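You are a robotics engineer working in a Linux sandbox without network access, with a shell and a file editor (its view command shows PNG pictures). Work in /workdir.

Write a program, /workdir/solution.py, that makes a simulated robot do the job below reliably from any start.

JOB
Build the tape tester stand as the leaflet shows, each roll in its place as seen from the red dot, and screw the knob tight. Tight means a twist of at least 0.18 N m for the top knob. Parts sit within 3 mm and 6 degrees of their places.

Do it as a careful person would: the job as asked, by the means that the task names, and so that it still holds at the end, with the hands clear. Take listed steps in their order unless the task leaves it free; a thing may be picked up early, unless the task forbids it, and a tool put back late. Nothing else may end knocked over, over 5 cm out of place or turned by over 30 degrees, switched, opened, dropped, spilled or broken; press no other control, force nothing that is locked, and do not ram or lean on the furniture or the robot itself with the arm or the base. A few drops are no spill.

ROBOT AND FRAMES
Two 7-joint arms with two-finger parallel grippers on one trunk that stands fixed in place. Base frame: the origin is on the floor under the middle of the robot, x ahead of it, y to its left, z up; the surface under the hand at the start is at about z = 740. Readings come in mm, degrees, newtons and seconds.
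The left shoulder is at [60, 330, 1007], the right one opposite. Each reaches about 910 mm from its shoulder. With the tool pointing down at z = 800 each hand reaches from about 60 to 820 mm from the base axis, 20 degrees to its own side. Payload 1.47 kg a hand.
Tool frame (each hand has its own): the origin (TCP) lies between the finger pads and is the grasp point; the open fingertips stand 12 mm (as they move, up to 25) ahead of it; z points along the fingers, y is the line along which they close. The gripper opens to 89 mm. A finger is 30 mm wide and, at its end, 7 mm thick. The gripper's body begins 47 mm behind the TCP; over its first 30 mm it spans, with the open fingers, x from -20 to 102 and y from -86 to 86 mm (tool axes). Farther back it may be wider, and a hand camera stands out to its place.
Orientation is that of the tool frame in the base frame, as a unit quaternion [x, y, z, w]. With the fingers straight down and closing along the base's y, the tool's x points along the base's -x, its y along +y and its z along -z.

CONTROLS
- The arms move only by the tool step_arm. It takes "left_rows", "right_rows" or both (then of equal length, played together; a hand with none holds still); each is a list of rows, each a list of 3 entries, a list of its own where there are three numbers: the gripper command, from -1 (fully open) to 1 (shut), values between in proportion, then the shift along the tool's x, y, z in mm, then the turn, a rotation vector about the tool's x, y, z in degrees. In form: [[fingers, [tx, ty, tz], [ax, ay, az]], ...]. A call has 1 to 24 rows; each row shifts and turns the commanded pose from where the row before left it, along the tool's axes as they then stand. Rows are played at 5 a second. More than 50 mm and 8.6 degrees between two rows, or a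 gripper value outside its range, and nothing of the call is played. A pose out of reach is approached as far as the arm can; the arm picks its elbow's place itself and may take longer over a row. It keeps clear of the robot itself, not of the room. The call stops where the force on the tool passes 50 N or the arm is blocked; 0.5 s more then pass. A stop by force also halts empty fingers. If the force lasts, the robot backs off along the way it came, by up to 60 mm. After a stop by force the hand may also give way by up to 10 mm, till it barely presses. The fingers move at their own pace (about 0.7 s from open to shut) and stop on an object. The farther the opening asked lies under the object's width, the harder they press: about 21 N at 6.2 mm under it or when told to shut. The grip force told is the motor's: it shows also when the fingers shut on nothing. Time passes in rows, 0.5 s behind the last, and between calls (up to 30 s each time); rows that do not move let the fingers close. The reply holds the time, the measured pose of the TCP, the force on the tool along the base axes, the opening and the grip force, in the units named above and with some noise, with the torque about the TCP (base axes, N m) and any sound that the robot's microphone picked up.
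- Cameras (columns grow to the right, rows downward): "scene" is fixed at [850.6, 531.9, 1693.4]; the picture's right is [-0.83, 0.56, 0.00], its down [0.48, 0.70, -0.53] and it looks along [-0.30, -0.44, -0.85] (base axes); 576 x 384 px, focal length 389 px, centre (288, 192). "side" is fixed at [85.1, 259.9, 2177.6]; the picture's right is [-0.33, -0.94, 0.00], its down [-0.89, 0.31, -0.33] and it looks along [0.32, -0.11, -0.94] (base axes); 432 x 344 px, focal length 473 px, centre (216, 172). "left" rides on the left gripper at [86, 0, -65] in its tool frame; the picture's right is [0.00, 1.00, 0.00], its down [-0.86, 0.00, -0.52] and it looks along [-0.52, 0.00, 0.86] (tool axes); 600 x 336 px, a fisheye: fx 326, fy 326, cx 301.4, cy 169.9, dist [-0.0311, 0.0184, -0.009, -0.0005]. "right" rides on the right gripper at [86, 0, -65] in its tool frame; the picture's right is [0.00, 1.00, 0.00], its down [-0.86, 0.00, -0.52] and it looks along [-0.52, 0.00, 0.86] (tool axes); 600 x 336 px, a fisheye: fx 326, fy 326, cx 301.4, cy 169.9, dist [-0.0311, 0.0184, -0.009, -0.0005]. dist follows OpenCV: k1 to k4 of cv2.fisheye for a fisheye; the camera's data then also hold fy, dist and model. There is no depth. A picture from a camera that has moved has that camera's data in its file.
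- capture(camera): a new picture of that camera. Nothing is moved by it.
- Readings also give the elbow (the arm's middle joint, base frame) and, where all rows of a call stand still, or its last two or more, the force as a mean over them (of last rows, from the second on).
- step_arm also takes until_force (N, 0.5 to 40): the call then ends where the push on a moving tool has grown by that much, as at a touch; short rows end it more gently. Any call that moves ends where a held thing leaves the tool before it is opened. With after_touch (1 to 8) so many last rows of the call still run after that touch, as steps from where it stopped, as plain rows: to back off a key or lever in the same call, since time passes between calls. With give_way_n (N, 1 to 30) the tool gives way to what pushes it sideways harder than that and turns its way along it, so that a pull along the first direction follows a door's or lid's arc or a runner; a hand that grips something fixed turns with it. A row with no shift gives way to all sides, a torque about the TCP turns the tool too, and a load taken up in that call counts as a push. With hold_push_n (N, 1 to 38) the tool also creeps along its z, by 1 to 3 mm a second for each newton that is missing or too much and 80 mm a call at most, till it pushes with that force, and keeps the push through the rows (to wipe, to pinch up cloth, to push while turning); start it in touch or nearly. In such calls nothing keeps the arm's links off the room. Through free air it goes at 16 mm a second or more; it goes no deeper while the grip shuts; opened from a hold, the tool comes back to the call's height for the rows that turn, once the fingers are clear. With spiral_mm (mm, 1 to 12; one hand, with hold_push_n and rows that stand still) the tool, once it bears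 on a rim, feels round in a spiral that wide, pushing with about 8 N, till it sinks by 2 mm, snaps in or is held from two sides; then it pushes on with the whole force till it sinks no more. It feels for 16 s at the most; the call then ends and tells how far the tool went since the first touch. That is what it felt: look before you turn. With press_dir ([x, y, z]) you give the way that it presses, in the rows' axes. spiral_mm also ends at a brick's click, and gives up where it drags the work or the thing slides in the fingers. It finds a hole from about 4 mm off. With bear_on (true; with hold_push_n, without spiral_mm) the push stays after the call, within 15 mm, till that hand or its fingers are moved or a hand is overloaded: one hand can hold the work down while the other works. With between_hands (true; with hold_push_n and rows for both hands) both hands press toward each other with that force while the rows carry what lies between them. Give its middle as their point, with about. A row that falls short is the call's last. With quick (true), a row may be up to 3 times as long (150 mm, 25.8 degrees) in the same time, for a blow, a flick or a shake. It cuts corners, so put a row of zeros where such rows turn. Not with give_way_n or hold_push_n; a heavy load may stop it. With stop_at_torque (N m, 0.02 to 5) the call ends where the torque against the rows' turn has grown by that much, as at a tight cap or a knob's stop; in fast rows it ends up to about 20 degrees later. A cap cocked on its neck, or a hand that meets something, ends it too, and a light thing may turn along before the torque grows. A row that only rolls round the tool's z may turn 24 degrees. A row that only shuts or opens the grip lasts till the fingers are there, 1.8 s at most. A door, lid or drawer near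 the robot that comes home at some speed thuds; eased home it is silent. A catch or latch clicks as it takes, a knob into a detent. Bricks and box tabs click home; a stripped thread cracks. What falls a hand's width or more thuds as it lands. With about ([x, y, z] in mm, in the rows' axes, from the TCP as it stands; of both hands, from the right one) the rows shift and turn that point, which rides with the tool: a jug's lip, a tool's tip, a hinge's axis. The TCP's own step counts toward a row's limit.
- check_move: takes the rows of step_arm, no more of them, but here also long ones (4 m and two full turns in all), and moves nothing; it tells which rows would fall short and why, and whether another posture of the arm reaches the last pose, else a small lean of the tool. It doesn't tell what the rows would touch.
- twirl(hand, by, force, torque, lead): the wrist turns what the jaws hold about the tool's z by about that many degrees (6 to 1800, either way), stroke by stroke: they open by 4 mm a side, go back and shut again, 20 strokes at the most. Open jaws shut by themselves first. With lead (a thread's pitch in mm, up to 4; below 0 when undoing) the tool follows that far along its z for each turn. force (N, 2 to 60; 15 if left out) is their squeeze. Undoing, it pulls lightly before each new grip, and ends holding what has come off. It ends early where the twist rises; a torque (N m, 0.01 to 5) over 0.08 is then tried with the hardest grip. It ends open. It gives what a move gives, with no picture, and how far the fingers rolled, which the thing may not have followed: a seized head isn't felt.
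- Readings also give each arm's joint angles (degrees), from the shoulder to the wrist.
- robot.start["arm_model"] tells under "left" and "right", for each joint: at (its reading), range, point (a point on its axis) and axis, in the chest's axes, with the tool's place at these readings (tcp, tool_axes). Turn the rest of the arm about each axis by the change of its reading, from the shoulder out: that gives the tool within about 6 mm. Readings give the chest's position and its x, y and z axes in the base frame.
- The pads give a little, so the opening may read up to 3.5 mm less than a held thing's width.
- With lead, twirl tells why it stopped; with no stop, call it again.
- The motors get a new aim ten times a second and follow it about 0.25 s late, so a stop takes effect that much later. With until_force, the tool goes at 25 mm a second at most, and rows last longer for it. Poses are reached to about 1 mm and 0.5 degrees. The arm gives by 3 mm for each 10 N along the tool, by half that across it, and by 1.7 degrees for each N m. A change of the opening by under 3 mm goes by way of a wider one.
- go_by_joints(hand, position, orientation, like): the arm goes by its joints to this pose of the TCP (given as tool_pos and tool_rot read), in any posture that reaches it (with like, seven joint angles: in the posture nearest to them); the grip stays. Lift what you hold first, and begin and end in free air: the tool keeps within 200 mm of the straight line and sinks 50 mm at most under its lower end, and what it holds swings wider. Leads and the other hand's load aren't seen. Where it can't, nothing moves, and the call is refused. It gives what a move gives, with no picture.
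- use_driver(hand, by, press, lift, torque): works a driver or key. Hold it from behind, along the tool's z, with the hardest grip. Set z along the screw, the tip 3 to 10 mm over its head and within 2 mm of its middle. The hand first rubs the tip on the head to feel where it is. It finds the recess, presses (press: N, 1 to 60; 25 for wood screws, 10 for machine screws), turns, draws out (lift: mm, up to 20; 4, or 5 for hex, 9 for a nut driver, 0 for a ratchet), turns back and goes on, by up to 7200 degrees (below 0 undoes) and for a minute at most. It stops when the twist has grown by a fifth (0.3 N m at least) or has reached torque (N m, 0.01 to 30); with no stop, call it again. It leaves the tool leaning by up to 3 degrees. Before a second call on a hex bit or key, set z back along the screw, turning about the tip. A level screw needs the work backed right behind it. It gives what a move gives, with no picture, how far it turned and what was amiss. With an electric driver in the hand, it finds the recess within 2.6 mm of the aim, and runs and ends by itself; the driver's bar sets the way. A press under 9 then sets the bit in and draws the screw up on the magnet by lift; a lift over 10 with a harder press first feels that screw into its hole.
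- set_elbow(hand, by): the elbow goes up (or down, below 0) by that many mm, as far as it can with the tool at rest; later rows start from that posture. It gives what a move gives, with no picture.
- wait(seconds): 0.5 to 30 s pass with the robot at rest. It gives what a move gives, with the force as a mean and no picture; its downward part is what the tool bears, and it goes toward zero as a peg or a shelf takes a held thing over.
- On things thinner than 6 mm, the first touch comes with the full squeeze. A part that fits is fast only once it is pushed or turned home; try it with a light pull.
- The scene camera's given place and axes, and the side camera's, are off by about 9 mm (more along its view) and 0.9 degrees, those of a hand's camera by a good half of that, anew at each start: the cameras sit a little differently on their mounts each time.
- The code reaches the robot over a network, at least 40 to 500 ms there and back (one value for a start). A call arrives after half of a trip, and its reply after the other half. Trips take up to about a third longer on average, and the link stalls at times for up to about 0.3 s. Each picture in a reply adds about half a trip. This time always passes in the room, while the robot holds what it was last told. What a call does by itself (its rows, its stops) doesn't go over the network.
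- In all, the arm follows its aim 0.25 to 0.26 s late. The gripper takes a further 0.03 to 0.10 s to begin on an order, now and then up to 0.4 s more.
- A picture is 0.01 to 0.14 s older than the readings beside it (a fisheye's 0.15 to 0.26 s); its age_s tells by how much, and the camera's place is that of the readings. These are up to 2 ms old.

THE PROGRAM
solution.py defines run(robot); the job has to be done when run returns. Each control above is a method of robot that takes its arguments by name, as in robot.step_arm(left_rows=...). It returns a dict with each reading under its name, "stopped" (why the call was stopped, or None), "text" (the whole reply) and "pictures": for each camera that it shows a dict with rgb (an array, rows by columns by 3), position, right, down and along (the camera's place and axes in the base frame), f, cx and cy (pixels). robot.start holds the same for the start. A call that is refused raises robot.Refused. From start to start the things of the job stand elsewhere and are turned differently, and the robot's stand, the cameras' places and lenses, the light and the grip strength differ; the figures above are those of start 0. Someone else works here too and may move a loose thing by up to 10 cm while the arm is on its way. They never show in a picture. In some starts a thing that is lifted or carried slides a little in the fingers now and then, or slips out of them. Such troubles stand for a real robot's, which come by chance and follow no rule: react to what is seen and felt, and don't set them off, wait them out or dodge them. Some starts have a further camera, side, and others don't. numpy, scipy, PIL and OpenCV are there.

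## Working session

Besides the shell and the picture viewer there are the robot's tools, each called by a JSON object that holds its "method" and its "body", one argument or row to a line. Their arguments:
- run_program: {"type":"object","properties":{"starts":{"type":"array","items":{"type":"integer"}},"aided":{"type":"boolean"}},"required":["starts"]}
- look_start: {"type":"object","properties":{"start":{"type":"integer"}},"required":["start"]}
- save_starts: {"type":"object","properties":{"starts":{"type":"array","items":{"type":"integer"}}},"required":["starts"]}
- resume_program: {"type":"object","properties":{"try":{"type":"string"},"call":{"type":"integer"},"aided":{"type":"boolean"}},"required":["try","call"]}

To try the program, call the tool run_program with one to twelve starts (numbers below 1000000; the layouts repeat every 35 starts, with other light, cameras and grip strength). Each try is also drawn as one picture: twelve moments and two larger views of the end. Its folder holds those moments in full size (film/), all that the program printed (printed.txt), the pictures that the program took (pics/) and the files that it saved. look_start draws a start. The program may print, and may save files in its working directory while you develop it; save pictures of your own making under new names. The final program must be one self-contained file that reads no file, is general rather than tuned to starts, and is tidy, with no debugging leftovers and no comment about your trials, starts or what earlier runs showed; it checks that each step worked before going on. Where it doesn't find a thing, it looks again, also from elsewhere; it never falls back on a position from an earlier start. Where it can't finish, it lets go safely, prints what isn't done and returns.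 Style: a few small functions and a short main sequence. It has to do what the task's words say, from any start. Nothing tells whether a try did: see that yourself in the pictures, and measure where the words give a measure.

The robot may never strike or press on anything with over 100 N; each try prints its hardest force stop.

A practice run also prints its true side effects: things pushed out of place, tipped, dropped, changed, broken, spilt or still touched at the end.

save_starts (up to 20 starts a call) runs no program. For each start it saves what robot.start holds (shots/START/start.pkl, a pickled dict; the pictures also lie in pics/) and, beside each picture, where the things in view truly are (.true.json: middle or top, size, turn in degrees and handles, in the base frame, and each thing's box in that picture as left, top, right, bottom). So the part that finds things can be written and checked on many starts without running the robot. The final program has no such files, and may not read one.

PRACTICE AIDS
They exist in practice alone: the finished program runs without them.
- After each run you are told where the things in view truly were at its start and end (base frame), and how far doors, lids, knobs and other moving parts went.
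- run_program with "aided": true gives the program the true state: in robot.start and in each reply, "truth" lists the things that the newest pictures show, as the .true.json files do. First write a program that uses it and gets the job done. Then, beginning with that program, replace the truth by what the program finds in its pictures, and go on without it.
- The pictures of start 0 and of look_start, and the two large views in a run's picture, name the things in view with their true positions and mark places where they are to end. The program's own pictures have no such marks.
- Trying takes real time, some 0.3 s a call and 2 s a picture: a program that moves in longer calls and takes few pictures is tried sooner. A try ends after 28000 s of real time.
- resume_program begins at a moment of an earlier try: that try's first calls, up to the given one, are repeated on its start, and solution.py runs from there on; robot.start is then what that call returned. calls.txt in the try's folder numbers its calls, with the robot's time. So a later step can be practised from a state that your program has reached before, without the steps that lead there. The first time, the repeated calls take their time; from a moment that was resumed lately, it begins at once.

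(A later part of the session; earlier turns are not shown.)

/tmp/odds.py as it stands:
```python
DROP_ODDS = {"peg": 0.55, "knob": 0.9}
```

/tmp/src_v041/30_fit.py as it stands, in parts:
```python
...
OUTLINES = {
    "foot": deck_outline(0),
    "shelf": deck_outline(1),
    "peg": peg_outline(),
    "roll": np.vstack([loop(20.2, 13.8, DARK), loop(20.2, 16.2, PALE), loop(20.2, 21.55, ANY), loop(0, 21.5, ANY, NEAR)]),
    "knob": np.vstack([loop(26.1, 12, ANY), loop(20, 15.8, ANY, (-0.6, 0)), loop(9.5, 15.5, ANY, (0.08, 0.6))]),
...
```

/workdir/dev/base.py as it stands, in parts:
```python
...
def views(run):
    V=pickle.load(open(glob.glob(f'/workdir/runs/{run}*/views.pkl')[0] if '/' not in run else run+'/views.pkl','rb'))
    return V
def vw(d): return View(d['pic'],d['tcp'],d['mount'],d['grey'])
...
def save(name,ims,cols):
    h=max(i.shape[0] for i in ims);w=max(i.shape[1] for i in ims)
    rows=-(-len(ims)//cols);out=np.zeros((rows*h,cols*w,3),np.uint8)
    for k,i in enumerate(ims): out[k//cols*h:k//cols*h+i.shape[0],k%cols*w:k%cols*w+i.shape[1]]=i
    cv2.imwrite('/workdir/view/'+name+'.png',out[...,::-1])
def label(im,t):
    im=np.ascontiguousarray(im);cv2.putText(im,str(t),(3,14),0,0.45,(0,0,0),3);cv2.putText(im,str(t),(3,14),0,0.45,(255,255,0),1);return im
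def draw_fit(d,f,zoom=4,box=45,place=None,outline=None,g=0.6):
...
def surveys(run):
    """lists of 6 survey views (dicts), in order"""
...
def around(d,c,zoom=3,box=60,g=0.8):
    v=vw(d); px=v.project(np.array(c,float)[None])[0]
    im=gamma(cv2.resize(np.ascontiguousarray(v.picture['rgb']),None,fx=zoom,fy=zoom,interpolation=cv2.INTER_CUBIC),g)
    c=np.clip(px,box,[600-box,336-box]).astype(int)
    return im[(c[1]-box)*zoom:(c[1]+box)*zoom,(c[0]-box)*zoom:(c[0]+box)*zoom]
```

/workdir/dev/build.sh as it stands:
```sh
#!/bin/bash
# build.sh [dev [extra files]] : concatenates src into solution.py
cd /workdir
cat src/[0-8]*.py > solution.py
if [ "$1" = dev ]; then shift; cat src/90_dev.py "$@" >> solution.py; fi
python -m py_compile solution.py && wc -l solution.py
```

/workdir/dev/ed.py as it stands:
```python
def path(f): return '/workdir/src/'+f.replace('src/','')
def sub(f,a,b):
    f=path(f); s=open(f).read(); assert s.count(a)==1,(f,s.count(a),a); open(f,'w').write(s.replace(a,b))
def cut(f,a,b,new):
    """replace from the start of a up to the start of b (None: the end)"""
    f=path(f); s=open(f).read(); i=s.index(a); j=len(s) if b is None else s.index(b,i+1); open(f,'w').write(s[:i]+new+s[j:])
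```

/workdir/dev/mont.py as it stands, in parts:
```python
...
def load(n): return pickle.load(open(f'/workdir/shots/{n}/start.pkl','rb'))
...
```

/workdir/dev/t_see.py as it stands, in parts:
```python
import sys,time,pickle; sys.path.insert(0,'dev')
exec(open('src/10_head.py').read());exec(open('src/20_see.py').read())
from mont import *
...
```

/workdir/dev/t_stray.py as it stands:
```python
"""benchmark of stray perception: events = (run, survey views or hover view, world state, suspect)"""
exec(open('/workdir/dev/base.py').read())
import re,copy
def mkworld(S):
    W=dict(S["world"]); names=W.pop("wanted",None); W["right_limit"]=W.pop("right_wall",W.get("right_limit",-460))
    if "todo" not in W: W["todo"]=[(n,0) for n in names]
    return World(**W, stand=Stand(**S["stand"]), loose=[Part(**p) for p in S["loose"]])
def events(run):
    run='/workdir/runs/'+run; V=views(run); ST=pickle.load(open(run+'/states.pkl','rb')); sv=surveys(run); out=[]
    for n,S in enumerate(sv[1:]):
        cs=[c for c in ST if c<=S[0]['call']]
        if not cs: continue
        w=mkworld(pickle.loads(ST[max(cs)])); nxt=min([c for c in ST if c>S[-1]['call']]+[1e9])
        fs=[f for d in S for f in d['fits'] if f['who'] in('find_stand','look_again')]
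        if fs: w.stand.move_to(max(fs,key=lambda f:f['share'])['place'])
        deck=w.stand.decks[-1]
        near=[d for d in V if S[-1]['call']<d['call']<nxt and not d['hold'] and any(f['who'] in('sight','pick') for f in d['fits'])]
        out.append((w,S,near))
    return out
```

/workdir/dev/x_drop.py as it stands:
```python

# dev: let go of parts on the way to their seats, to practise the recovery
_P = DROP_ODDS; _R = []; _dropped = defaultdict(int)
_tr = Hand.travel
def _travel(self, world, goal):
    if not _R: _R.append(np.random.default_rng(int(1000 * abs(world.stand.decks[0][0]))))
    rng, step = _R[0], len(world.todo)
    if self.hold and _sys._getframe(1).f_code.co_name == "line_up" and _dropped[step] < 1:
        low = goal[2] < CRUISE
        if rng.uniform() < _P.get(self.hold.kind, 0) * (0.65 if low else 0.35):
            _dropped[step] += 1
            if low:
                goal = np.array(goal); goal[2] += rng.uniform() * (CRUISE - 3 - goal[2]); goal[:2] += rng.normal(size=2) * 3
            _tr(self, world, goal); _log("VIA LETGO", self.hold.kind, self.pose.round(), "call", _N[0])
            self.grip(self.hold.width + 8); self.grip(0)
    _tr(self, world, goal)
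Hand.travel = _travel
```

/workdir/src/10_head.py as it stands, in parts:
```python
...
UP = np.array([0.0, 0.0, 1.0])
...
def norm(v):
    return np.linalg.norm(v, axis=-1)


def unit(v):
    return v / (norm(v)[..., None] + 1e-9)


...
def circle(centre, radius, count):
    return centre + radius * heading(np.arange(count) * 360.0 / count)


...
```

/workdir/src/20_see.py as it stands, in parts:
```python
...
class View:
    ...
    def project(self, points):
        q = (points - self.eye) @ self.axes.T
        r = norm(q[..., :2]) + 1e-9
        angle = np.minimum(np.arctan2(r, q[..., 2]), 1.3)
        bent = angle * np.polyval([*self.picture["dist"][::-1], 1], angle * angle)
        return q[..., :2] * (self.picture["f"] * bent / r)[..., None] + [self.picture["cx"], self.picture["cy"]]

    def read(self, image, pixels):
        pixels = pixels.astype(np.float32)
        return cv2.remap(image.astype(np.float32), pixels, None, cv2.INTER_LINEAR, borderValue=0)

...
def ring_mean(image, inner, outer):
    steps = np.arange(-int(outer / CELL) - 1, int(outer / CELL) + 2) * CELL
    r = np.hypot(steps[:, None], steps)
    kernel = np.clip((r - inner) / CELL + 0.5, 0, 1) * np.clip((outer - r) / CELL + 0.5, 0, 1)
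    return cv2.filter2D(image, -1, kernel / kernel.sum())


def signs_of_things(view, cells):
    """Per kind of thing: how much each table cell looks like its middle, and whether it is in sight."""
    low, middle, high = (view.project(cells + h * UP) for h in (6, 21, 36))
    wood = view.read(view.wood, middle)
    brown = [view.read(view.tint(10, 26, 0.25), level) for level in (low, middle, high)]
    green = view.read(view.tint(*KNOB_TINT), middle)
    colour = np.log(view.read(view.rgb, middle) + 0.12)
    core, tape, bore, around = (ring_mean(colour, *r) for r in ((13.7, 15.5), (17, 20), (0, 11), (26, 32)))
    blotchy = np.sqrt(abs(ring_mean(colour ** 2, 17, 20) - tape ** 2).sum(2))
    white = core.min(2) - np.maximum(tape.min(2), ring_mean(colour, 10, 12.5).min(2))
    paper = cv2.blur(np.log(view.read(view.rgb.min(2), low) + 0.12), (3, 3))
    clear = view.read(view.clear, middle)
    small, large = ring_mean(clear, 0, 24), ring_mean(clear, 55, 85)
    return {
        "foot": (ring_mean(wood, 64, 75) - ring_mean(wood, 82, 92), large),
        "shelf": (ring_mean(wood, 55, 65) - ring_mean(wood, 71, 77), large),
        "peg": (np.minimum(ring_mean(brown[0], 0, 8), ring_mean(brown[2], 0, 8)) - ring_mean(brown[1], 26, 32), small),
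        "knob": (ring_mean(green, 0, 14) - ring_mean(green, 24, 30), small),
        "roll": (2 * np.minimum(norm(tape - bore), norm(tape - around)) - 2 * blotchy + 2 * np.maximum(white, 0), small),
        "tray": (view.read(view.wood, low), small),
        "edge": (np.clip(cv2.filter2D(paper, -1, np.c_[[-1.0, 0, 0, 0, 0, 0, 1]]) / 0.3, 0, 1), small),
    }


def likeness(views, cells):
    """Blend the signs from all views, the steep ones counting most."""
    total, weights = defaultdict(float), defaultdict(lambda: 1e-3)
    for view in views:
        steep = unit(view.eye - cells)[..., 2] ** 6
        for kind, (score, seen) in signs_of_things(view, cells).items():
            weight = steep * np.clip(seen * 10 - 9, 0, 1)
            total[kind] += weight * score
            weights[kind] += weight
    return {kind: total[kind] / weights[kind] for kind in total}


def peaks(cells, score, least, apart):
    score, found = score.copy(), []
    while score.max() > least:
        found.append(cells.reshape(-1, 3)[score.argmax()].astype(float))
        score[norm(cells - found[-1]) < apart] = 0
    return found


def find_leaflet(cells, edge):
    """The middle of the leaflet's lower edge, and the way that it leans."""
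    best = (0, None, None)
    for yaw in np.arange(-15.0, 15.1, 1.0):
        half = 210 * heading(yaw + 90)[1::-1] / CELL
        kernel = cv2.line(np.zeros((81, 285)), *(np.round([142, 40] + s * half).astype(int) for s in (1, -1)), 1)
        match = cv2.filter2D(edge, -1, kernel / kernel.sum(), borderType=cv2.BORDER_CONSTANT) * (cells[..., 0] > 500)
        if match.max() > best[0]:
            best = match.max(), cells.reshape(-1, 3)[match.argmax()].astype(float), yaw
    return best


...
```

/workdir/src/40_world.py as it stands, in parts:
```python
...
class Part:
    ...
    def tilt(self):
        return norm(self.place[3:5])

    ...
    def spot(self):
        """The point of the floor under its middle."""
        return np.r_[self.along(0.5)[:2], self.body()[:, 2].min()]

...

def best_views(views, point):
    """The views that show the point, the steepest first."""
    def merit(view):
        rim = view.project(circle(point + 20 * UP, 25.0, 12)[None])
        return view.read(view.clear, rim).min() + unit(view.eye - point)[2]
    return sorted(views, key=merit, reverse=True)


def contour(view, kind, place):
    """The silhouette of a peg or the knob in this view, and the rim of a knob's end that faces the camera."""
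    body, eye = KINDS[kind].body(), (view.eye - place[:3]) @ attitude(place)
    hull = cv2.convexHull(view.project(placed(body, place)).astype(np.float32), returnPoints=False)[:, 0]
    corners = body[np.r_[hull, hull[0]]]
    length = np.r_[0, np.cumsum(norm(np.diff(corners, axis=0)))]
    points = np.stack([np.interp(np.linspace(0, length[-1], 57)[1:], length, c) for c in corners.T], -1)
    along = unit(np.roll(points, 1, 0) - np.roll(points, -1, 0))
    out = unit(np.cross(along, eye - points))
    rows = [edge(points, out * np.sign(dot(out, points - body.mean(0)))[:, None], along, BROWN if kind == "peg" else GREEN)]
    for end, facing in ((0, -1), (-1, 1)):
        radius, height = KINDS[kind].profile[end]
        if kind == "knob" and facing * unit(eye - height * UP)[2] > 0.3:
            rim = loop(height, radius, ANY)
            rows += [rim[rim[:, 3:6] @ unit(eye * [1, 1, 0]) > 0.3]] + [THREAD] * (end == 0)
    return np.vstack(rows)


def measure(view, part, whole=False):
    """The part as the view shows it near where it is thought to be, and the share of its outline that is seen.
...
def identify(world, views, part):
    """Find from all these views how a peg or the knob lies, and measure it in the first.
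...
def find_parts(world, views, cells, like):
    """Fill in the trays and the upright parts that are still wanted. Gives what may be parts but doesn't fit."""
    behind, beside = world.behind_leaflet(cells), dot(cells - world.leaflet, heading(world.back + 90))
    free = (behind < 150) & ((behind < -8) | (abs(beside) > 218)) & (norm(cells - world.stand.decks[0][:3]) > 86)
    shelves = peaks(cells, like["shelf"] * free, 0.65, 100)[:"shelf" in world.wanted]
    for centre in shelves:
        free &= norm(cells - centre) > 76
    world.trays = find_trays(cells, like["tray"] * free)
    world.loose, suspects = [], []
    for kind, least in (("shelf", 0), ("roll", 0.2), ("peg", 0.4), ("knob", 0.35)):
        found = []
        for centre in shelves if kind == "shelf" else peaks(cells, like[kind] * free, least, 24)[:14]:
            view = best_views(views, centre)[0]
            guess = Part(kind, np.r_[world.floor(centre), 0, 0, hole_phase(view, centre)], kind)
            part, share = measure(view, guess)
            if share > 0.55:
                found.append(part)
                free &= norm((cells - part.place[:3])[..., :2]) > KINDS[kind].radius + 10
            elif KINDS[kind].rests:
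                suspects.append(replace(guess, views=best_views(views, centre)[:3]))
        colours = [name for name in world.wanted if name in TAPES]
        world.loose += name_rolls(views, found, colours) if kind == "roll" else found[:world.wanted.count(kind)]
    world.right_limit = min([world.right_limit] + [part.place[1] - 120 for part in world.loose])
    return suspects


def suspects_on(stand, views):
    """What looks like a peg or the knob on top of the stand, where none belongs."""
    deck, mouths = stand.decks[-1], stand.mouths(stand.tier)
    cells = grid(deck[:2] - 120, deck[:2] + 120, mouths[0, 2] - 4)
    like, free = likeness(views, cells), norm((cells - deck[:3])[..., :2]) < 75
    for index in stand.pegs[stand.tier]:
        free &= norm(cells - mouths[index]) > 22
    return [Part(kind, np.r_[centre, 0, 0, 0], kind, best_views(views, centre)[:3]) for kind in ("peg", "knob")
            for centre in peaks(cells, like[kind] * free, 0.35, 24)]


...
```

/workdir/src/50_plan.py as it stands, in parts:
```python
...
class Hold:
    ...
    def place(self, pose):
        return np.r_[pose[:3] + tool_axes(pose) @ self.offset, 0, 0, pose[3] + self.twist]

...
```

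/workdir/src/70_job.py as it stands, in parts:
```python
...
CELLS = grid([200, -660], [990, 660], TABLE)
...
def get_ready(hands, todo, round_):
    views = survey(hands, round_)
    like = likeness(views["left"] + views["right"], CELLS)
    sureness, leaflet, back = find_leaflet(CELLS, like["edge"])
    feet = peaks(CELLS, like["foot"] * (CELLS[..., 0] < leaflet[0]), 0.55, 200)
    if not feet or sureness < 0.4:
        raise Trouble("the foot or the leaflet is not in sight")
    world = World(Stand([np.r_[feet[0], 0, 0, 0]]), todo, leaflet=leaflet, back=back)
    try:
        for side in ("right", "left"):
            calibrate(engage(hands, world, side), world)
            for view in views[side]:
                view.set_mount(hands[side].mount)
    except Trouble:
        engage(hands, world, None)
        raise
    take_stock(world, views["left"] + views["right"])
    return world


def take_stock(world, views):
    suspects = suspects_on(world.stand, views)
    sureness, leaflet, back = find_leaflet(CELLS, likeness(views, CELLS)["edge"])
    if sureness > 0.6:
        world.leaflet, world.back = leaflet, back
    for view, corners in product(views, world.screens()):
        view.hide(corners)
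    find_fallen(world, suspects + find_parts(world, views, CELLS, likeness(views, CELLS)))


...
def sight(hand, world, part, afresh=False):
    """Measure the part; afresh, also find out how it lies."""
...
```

View /workdir/view/a.png

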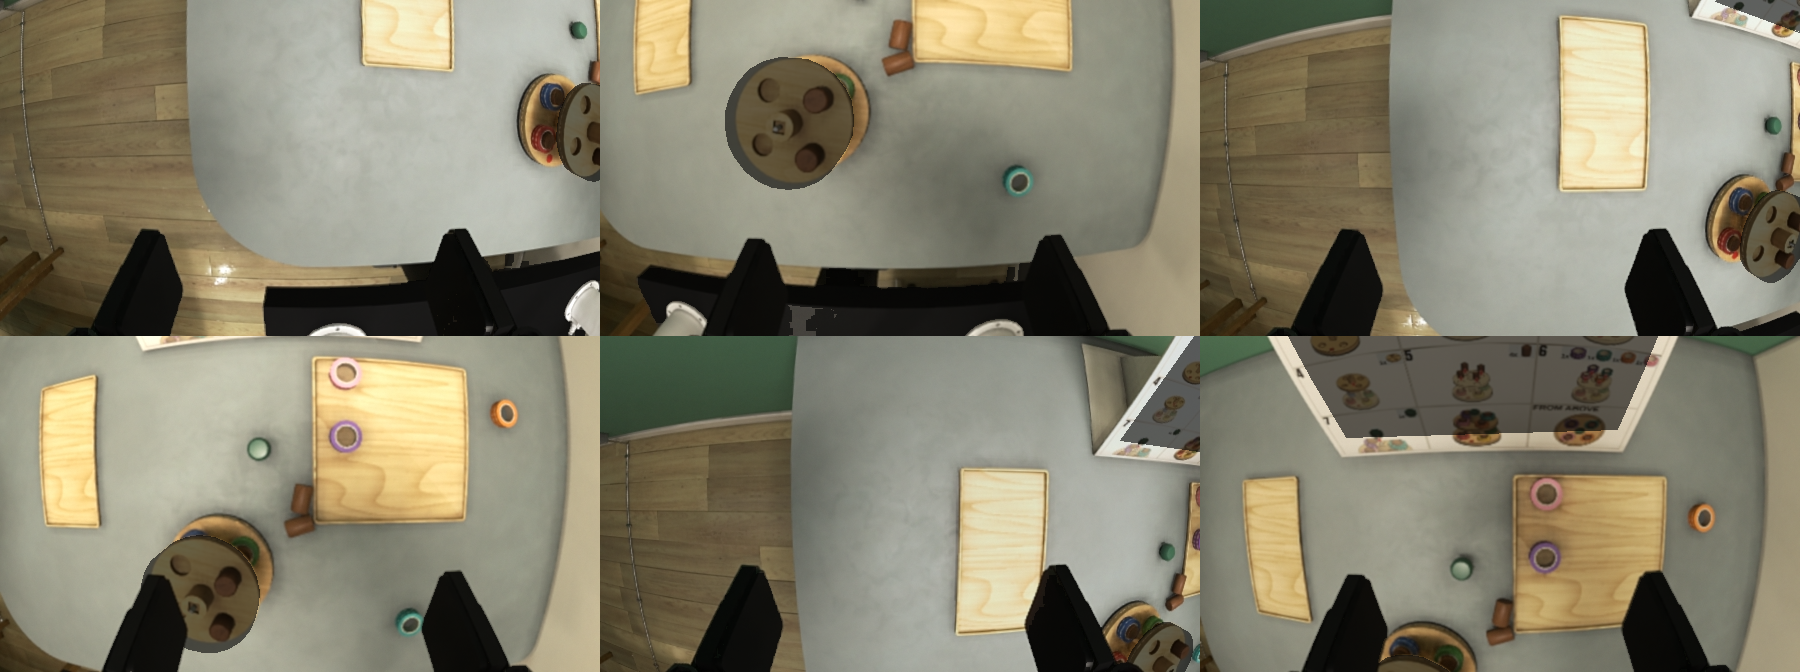

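```bash
cd /workdir && cat > /tmp/e.py <<'E'
exec(open('/workdir/dev/ed.py').read())
sub('src/20_see.py','''    paper = cv2.blur(np.log(view.read(view.rgb.min(2), low) + 0.12), (3, 3))
''','')
sub('src/20_see.py','''        "edge": (np.clip(cv2.filter2D(paper, -1, np.c_[[-1.0, 0, 0, 0, 0, 0, 1]]) / 0.3, 0, 1), small),
    }


def likeness(views, cells):''','''    }


def signs_of_paper(view, cells):
    """How much each table cell looks like the near edge of white paper, and whether it is in sight."""
    low, middle = (view.project(cells + h * UP) for h in (6, 21))
    paper = cv2.blur(np.log(view.read(view.rgb.min(2), low) + 0.12), (3, 3))
    step = cv2.filter2D(paper, -1, np.c_[[-1.0, 0, 0, 0, 0, 0, 1]])
    return {"edge": (np.clip(step / 0.3, 0, 1), ring_mean(view.read(view.clear, middle), 0, 24))}


def likeness(views, cells, signs=signs_of_things):''')
sub('src/20_see.py','in signs_of_things(view, cells).items()','in signs(view, cells).items()')
sub('src/20_see.py','''def find_leaflet(cells, edge):
    """The middle of the leaflet's lower edge, and the way that it leans."""
    best = (0, None, None)''','''def find_leaflet(views, cells):
    """How surely the leaflet is seen, the middle of its lower edge, and the way that it leans."""
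    edge, best = likeness(views, cells, signs_of_paper)["edge"], (0, np.zeros(3), 0.0)''')
sub('src/70_job.py','''    like = likeness(views["left"] + views["right"], CELLS)
    sureness, leaflet, back = find_leaflet(CELLS, like["edge"])
    feet = peaks(CELLS, like["foot"] * (CELLS[..., 0] < leaflet[0]), 0.55, 200)''','''    every = views["left"] + views["right"]
    sureness, leaflet, back = find_leaflet(every, CELLS)
    feet = peaks(CELLS, likeness(every, CELLS)["foot"] * (CELLS[..., 0] < leaflet[0]), 0.55, 200)''')
sub('src/70_job.py','''take_stock(world, views["left"] + views["right"])''','take_stock(world, every)')
sub('src/70_job.py','''find_leaflet(CELLS, likeness(views, CELLS)["edge"])''','find_leaflet(views, CELLS)')
E
python /tmp/e.py; cat > /tmp/h4.py <<'E'
exec(open('/workdir/dev/t_stray.py').read())
import os
from multiprocessing import Pool
def job(run):
    try: sv=surveys(run)
    except Exception as e: return []
    out=[]
    for n,S in enumerate(sv[:7]):
        for d in S:
            for f in d['fits']:
                if f['who']=='find_parts' and len(f['outline'])==len(OUTLINES['peg']) and f['share']>0.55:
                    out.append((run[-11:],n,d['i'],f['place'],f['share'],measure(vw(d),Part('peg',f['place'],'peg'),True)[1]))
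    return out
runs=[r for r in sorted(glob.glob('/workdir/runs/04[12]_start*')) if os.path.exists(r+'/states.pkl')]
with Pool(2) as P: R=sum(P.map(job,runs),[])
pickle.dump(R,open('/tmp/h4.pkl','wb'))
a=np.array([r[4:] for r in R if r[1]==0]); print(len(a),np.sort(a[:,0])[:12],np.sort(a[:,1])[:12])
low=sorted([r for r in R if min(r[4:])<0.8],key=lambda r:r[5]); print(len(R),len(low))
ims=[];Vs={}
for r in low[:40]:
    run='/workdir/runs/'+r[0].lstrip('/'); Vs.setdefault(run,surveys(run)); d=[d for d in Vs[run][r[1]] if d['i']==r[2]][0]
    ims.append(label(draw_fit(d,dict(outline=OUTLINES['peg'],place=r[3]),3,30,g=0.8),f"{r[0][-2:]} {r[4]:.2f} {r[5]:.2f}"))
save('a',ims,10)
E
time OMP_NUM_THREADS=1 python /tmp/h4.py
```

```text
192 [0.7  0.71 0.75 0.81 0.81 0.85 0.85 0.87 0.87 0.87 0.89 0.89] [0.73 0.79 0.84 0.86 0.88 0.88 0.89 0.89 0.89 0.91 0.91 0.91]
728 82
real	0m28.913s
user	0m45.378s
sys	0m4.878s
```

View /workdir/view/a.png

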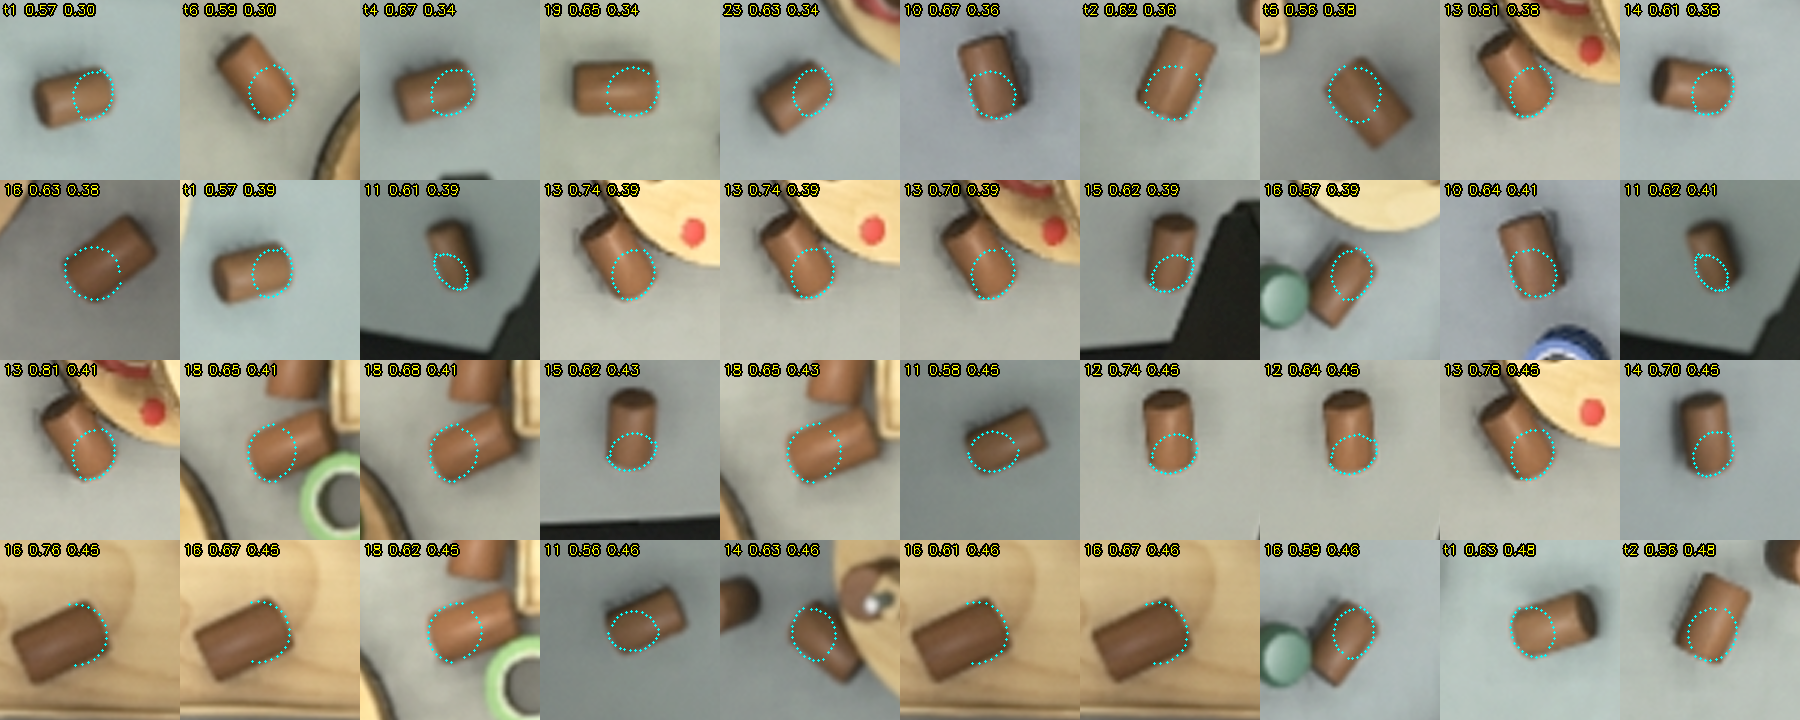

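```bash
cd /workdir && cat > /tmp/e.py <<'E'
exec(open('/workdir/dev/ed.py').read())
sub('src/40_world.py','''    for kind, least in (("shelf", 0), ("roll", 0.2), ("peg", 0.4), ("knob", 0.35)):''','''    for kind, least, upright in (("shelf", 0, 0.55), ("roll", 0.2, 0.55), ("peg", 0.4, 0.85), ("knob", 0.35, 0.55)):''')
sub('src/40_world.py','''            if share > 0.55:
                found''','''            if share > upright:
                found''')
E
python /tmp/e.py; cat > /tmp/h3.py <<'E'
exec(open('/workdir/dev/t_stray.py').read())
import os
from multiprocessing import Pool
def job(run):
    sv=surveys(run); ST=pickle.load(open(run+'/states.pkl','rb')); w=mkworld(pickle.loads(ST[min(ST)]))
    if not any(f['who']=='find_parts' and len(f['outline'])==len(OUTLINES['peg']) and 0.55<f['share']<0.87 for d in sv[0] for f in d['fits']): return None
    old=list(w.loose); vs=[vw(d) for d in sv[0]]; t=time.process_time(); take_stock(w,vs); t=time.process_time()-t
    miss=[(p.name,p.place[:2].round()) for p in old if not any(q.name==p.name and not q.tilt() and norm(q.place[:2]-p.place[:2])<2 for q in w.loose)]
    return run[-11:],len(old),len(w.loose),miss,round(t,1),sum(bool(p.views) for p in w.loose)
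def job2(a):
    w,S,near=events(a[0])[a[1]]
    take_stock(w,[vw(d) for d in S]); return a,[(p.spot().round(),round(p.tilt())) for p in w.loose if p.kind=='peg' and p.views]
runs=[r for r in sorted(glob.glob('/workdir/runs/0[34]*_start*')) if os.path.exists(r+'/states.pkl') and r.split('/')[-1][:3] in ('030','034','041','042')]
with Pool(2) as P:
    for r in P.map(job,runs,1): r and print(r)
    for r in P.map(job2,[('042_start18',-1),('042_start18',-2),('042_start18',-3),('042_start12',2),('042_start12',3),('042_start13',2),('042_start15',3),('042_start16',2)],1): print(r)
E
time OMP_NUM_THREADS=1 python /tmp/h3.py
```

```text
('030_start33', 18, 18, [], 11.1, 1)
('030_start36', 18, 18, [], 10.6, 1)
('030_start37', 18, 18, [], 11.2, 1)
('030_start42', 18, 18, [], 10.9, 1)
('030_start43', 18, 18, [], 12.3, 2)
('034_start45', 18, 18, [], 11.4, 1)
('034_start48', 18, 18, [], 11.4, 1)
('034_start51', 18, 18, [], 11.3, 1)
('034_start53', 18, 18, [], 11.1, 0)
('/041_start0', 18, 18, [], 11.2, 1)
('/041_start1', 18, 18, [], 10.3, 1)
('041_start10', 18, 18, [], 11.3, 0)
('/041_start2', 18, 17, [('peg', array([878., 403.]))], 10.3, 0)
('/041_start5', 18, 18, [], 9.1, 0)
('/041_start7', 18, 18, [], 11.4, 1)
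('/041_start8', 18, 18, [], 11.1, 1)
('042_start16', 18, 18, [], 10.7, 0)
(('042_start18', -1), [(array([ 564., -148.,  739.]), 89), (array([ 602., -152.,  739.]), 89)])
(('042_start18', -2), [(array([ 564., -148.,  739.]), 89), (array([ 602., -152.,  738.]), 87)])
(('042_start18', -3), [(array([ 602., -152.,  738.]), 87), (array([ 564., -148.,  738.]), 94)])
(('042_start12', 2), [(array([297.,  57., 739.]), 89)])
(('042_start12', 3), [(array([298.,  57., 739.]), 89)])
(('042_start13', 2), [(array([596.,  18., 764.]), 89), (array([469.,  78., 739.]), 91)])
(('042_start15', 3), [])
(('042_start16', 2), [(array([ 550., -286.,  744.]), 91), (array([601.,  50., 740.]), 91), (array([551., 279., 740.]), 0)])
real	2m30.634s
user	4m33.106s
sys	0m5.416s
```

```bash
cd /workdir && cat > /tmp/h5.py <<'E'
exec(open('/workdir/dev/t_stray.py').read())
run='/workdir/runs/041_start2'
sv=surveys(run); ST=pickle.load(open(run+'/states.pkl','rb')); w=mkworld(pickle.loads(ST[min(ST)]))
vs=[vw(d) for d in sv[0]]; c=np.array([878.,403,740]); b=best_views(vs,c)[:3]
p,q,s=identify(w,b,Part('peg',np.r_[c,0,0,0],'peg')); print(p.place,q,s,[v.project(c[None]).round() for v in b])
save('a',[around(sv[0][vs.index(v)],c+20*UP,3,60) for v in b],3)
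E
python /tmp/h5.py
```

```text
[878.44 402.69 740.     0.     0.     0.  ] 1.0 0.08290915963727803 [array([[224.,  87.]]), array([[224., -20.]]), array([[ 225., -120.]])]
```

View /workdir/view/a.png

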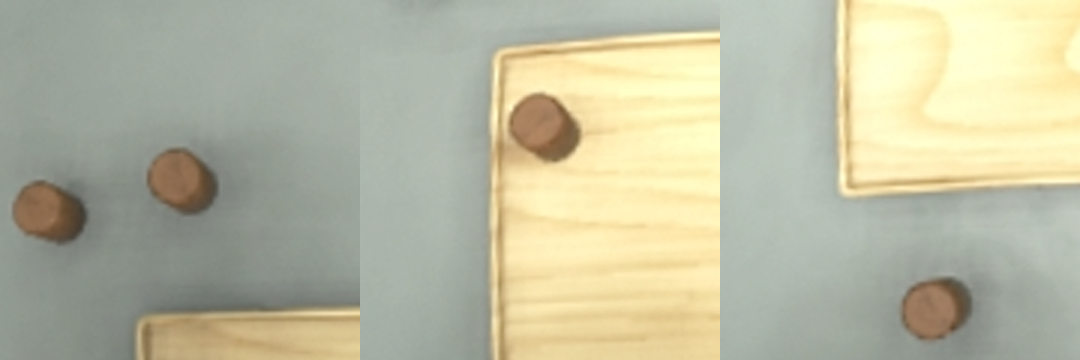

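```bash
cd /workdir && cat > /tmp/e.py <<'E'
exec(open('/workdir/dev/ed.py').read())
cut('src/40_world.py','def best_views','def contour','''def best_views(views, point):
    """The view that shows the point best, the steeper the better, and up to two more that show it."""
    def shown(view):
        return view.read(view.clear, view.project(circle(point + 20 * UP, 25.0, 12)[None]))

    ranked = sorted(views, key=lambda view: shown(view).min() + unit(view.eye - point)[2], reverse=True)
    return ranked[:1] + [view for view in ranked[1:3] if shown(view).mean() > 0.5]


''')
sub('src/40_world.py','views=best_views(views, centre)[:3]','views=best_views(views, centre)')
sub('src/40_world.py','kind, best_views(views, centre)[:3])','kind, best_views(views, centre))')
E
python /tmp/e.py; cat > /tmp/h6.py <<'E'
exec(open('/workdir/dev/t_stray.py').read())
import os
from multiprocessing import Pool
_id=identify; LOG=[]
def identify(w,v,p):
    r=_id(w,v,p); LOG.append((p.kind,*r[0].spot().round().astype(int).tolist(),round(r[0].tilt()),round(float(r[1]),2),round(float(r[2]),2),len(v))); return r
def job2(a):
    LOG.clear()
    if a[1] is None:
        run='/workdir/runs/'+a[0]; S=surveys(run)[0]; ST=pickle.load(open(run+'/states.pkl','rb')); w=mkworld(pickle.loads(ST[min(ST)]))
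    else: w,S,near=events(a[0])[a[1]]
    take_stock(w,[vw(d) for d in S]); return a,len(w.todo)-len(w.loose),list(LOG)
J=[('041_start2',None)]+[(f'042_start{s}',k) for s,ks in ((12,(1,4,5,6)),(14,(0,3,5,8,-1,-2,-3)),(21,(0,1,-1,-2,-3)),(20,(-1,-2,-3)),(15,(2,-1,-2)),(23,(1,2,3))) for k in ks]+[('041_start10',k) for k in (-1,-2,-3)]
with Pool(2) as P:
    for r in P.map(job2,J,1): print(r)
E
time OMP_NUM_THREADS=1 python /tmp/h6.py
```

```text
(('041_start2', None), 0, [('peg', 878, 403, 740, 0, 1.0, 0.34, 1)])
(('042_start12', 1), 1, [('peg', 298, 59, 738, 92, 0.91, 0.32, 1)])
(('042_start12', 4), 1, [('peg', 298, 58, 740, 90, 0.95, 0.35, 2)])
(('042_start12', 5), 1, [('peg', 295, 71, 733, 101, 0.3, 0.21, 2)])
(('042_start12', 6), 1, [('peg', 298, 57, 739, 89, 1.0, 0.33, 2)])
(('042_start14', 0), 0, [('peg', 671, -211, 743, 88, 1.0, 0.31, 3)])
(('042_start14', 3), 0, [('peg', 671, -211, 743, 88, 1.0, 0.31, 3), ('peg', 380, 79, 736, 84, 1.0, 0.34, 2), ('peg', 386, 148, 735, 82, 0.98, 0.34, 3)])
(('042_start14', 5), 1, [('peg', 672, -211, 744, 92, 0.96, 0.29, 2), ('peg', 467, 66, 738, 87, 0.77, 0.23, 3), ('peg', 386, 147, 737, 85, 0.89, 0.34, 2)])
(('042_start14', 8), 1, [('peg', 513, -76, 754, 45, 0.8, 0.25, 3), ('peg', 671, -211, 743, 88, 1.0, 0.32, 3), ('peg', 386, 149, 739, 89, 1.0, 0.34, 3), ('peg', 469, 66, 739, 92, 0.91, 0.26, 3)])
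(('042_start14', -1), 1, [])
(('042_start14', -2), 1, [])
(('042_start14', -3), 1, [('knob', 753, -122, 740, 0, 0.88, 0.18, 3), ('knob', 911, 562, 741, 110, 0.54, 0.09, 1)])
(('042_start21', 0), 1, [])
(('042_start21', 1), 1, [])
(('042_start21', -1), 1, [])
(('042_start21', -2), 1, [])
(('042_start21', -3), 1, [])
(('042_start20', -1), 1, [('knob', 575, -51, 849, 94, 0.51, 0.1, 3)])
(('042_start20', -2), 1, [('knob', 577, -11, 849, 128, 0.55, 0.13, 3)])
(('042_start20', -3), 1, [('knob', 575, -25, 862, 90, 0.6, 0.11, 3)])
(('042_start15', 2), 0, [('peg', 394, -40, 757, 90, 1.0, 0.23, 3), ('peg', 271, 90, 739, 89, 0.59, 0.22, 2)])
(('042_start15', -1), 0, [('peg', 390, -34, 838, 53, 0.8, 0.19, 3), ('peg', 373, -128, 738, 87, 1.0, 0.35, 2)])
(('042_start15', -2), 0, [('peg', 390, -36, 846, 95, 0.8, 0.24, 2), ('peg', 378, -133, 740, 0, 0.79, 0.26, 2)])
(('042_start23', 1), 0, [('peg', 437, 225, 740, 90, 1.0, 0.33, 3)])
(('042_start23', 2), 0, [('peg', 437, 226, 739, 88, 1.0, 0.34, 3)])
(('042_start23', 3), 0, [('peg', 453, -58, 849, 90, 0.3, 0.07, 3), ('peg', 437, 225, 739, 89, 1.0, 0.34, 3), ('peg', 432, 20, 738, 94, 0.88, 0.25, 3)])
(('041_start10', -1), 1, [('knob', 959, 605, 740, 92, 0.15, 0.05, 1)])
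(('041_start10', -2), 1, [('knob', 948, 607, 740, 124, 0.27, 0.05, 1)])
(('041_start10', -3), 1, [('knob', 958, 608, 740, 123, 0.32, 0.06, 1)])
real	2m26.819s
user	4m40.386s
sys	0m3.480s
```

```bash
cd /workdir && rm -rf /tmp/src_v043 && cp -r src /tmp/src_v043 && echo 'DROP_ODDS = {"peg": 0.42, "knob": 0.9}' > /tmp/odds.py && dev/build.sh dev /tmp/odds.py dev/x_drop.py
```

```text
1610 solution.py
```

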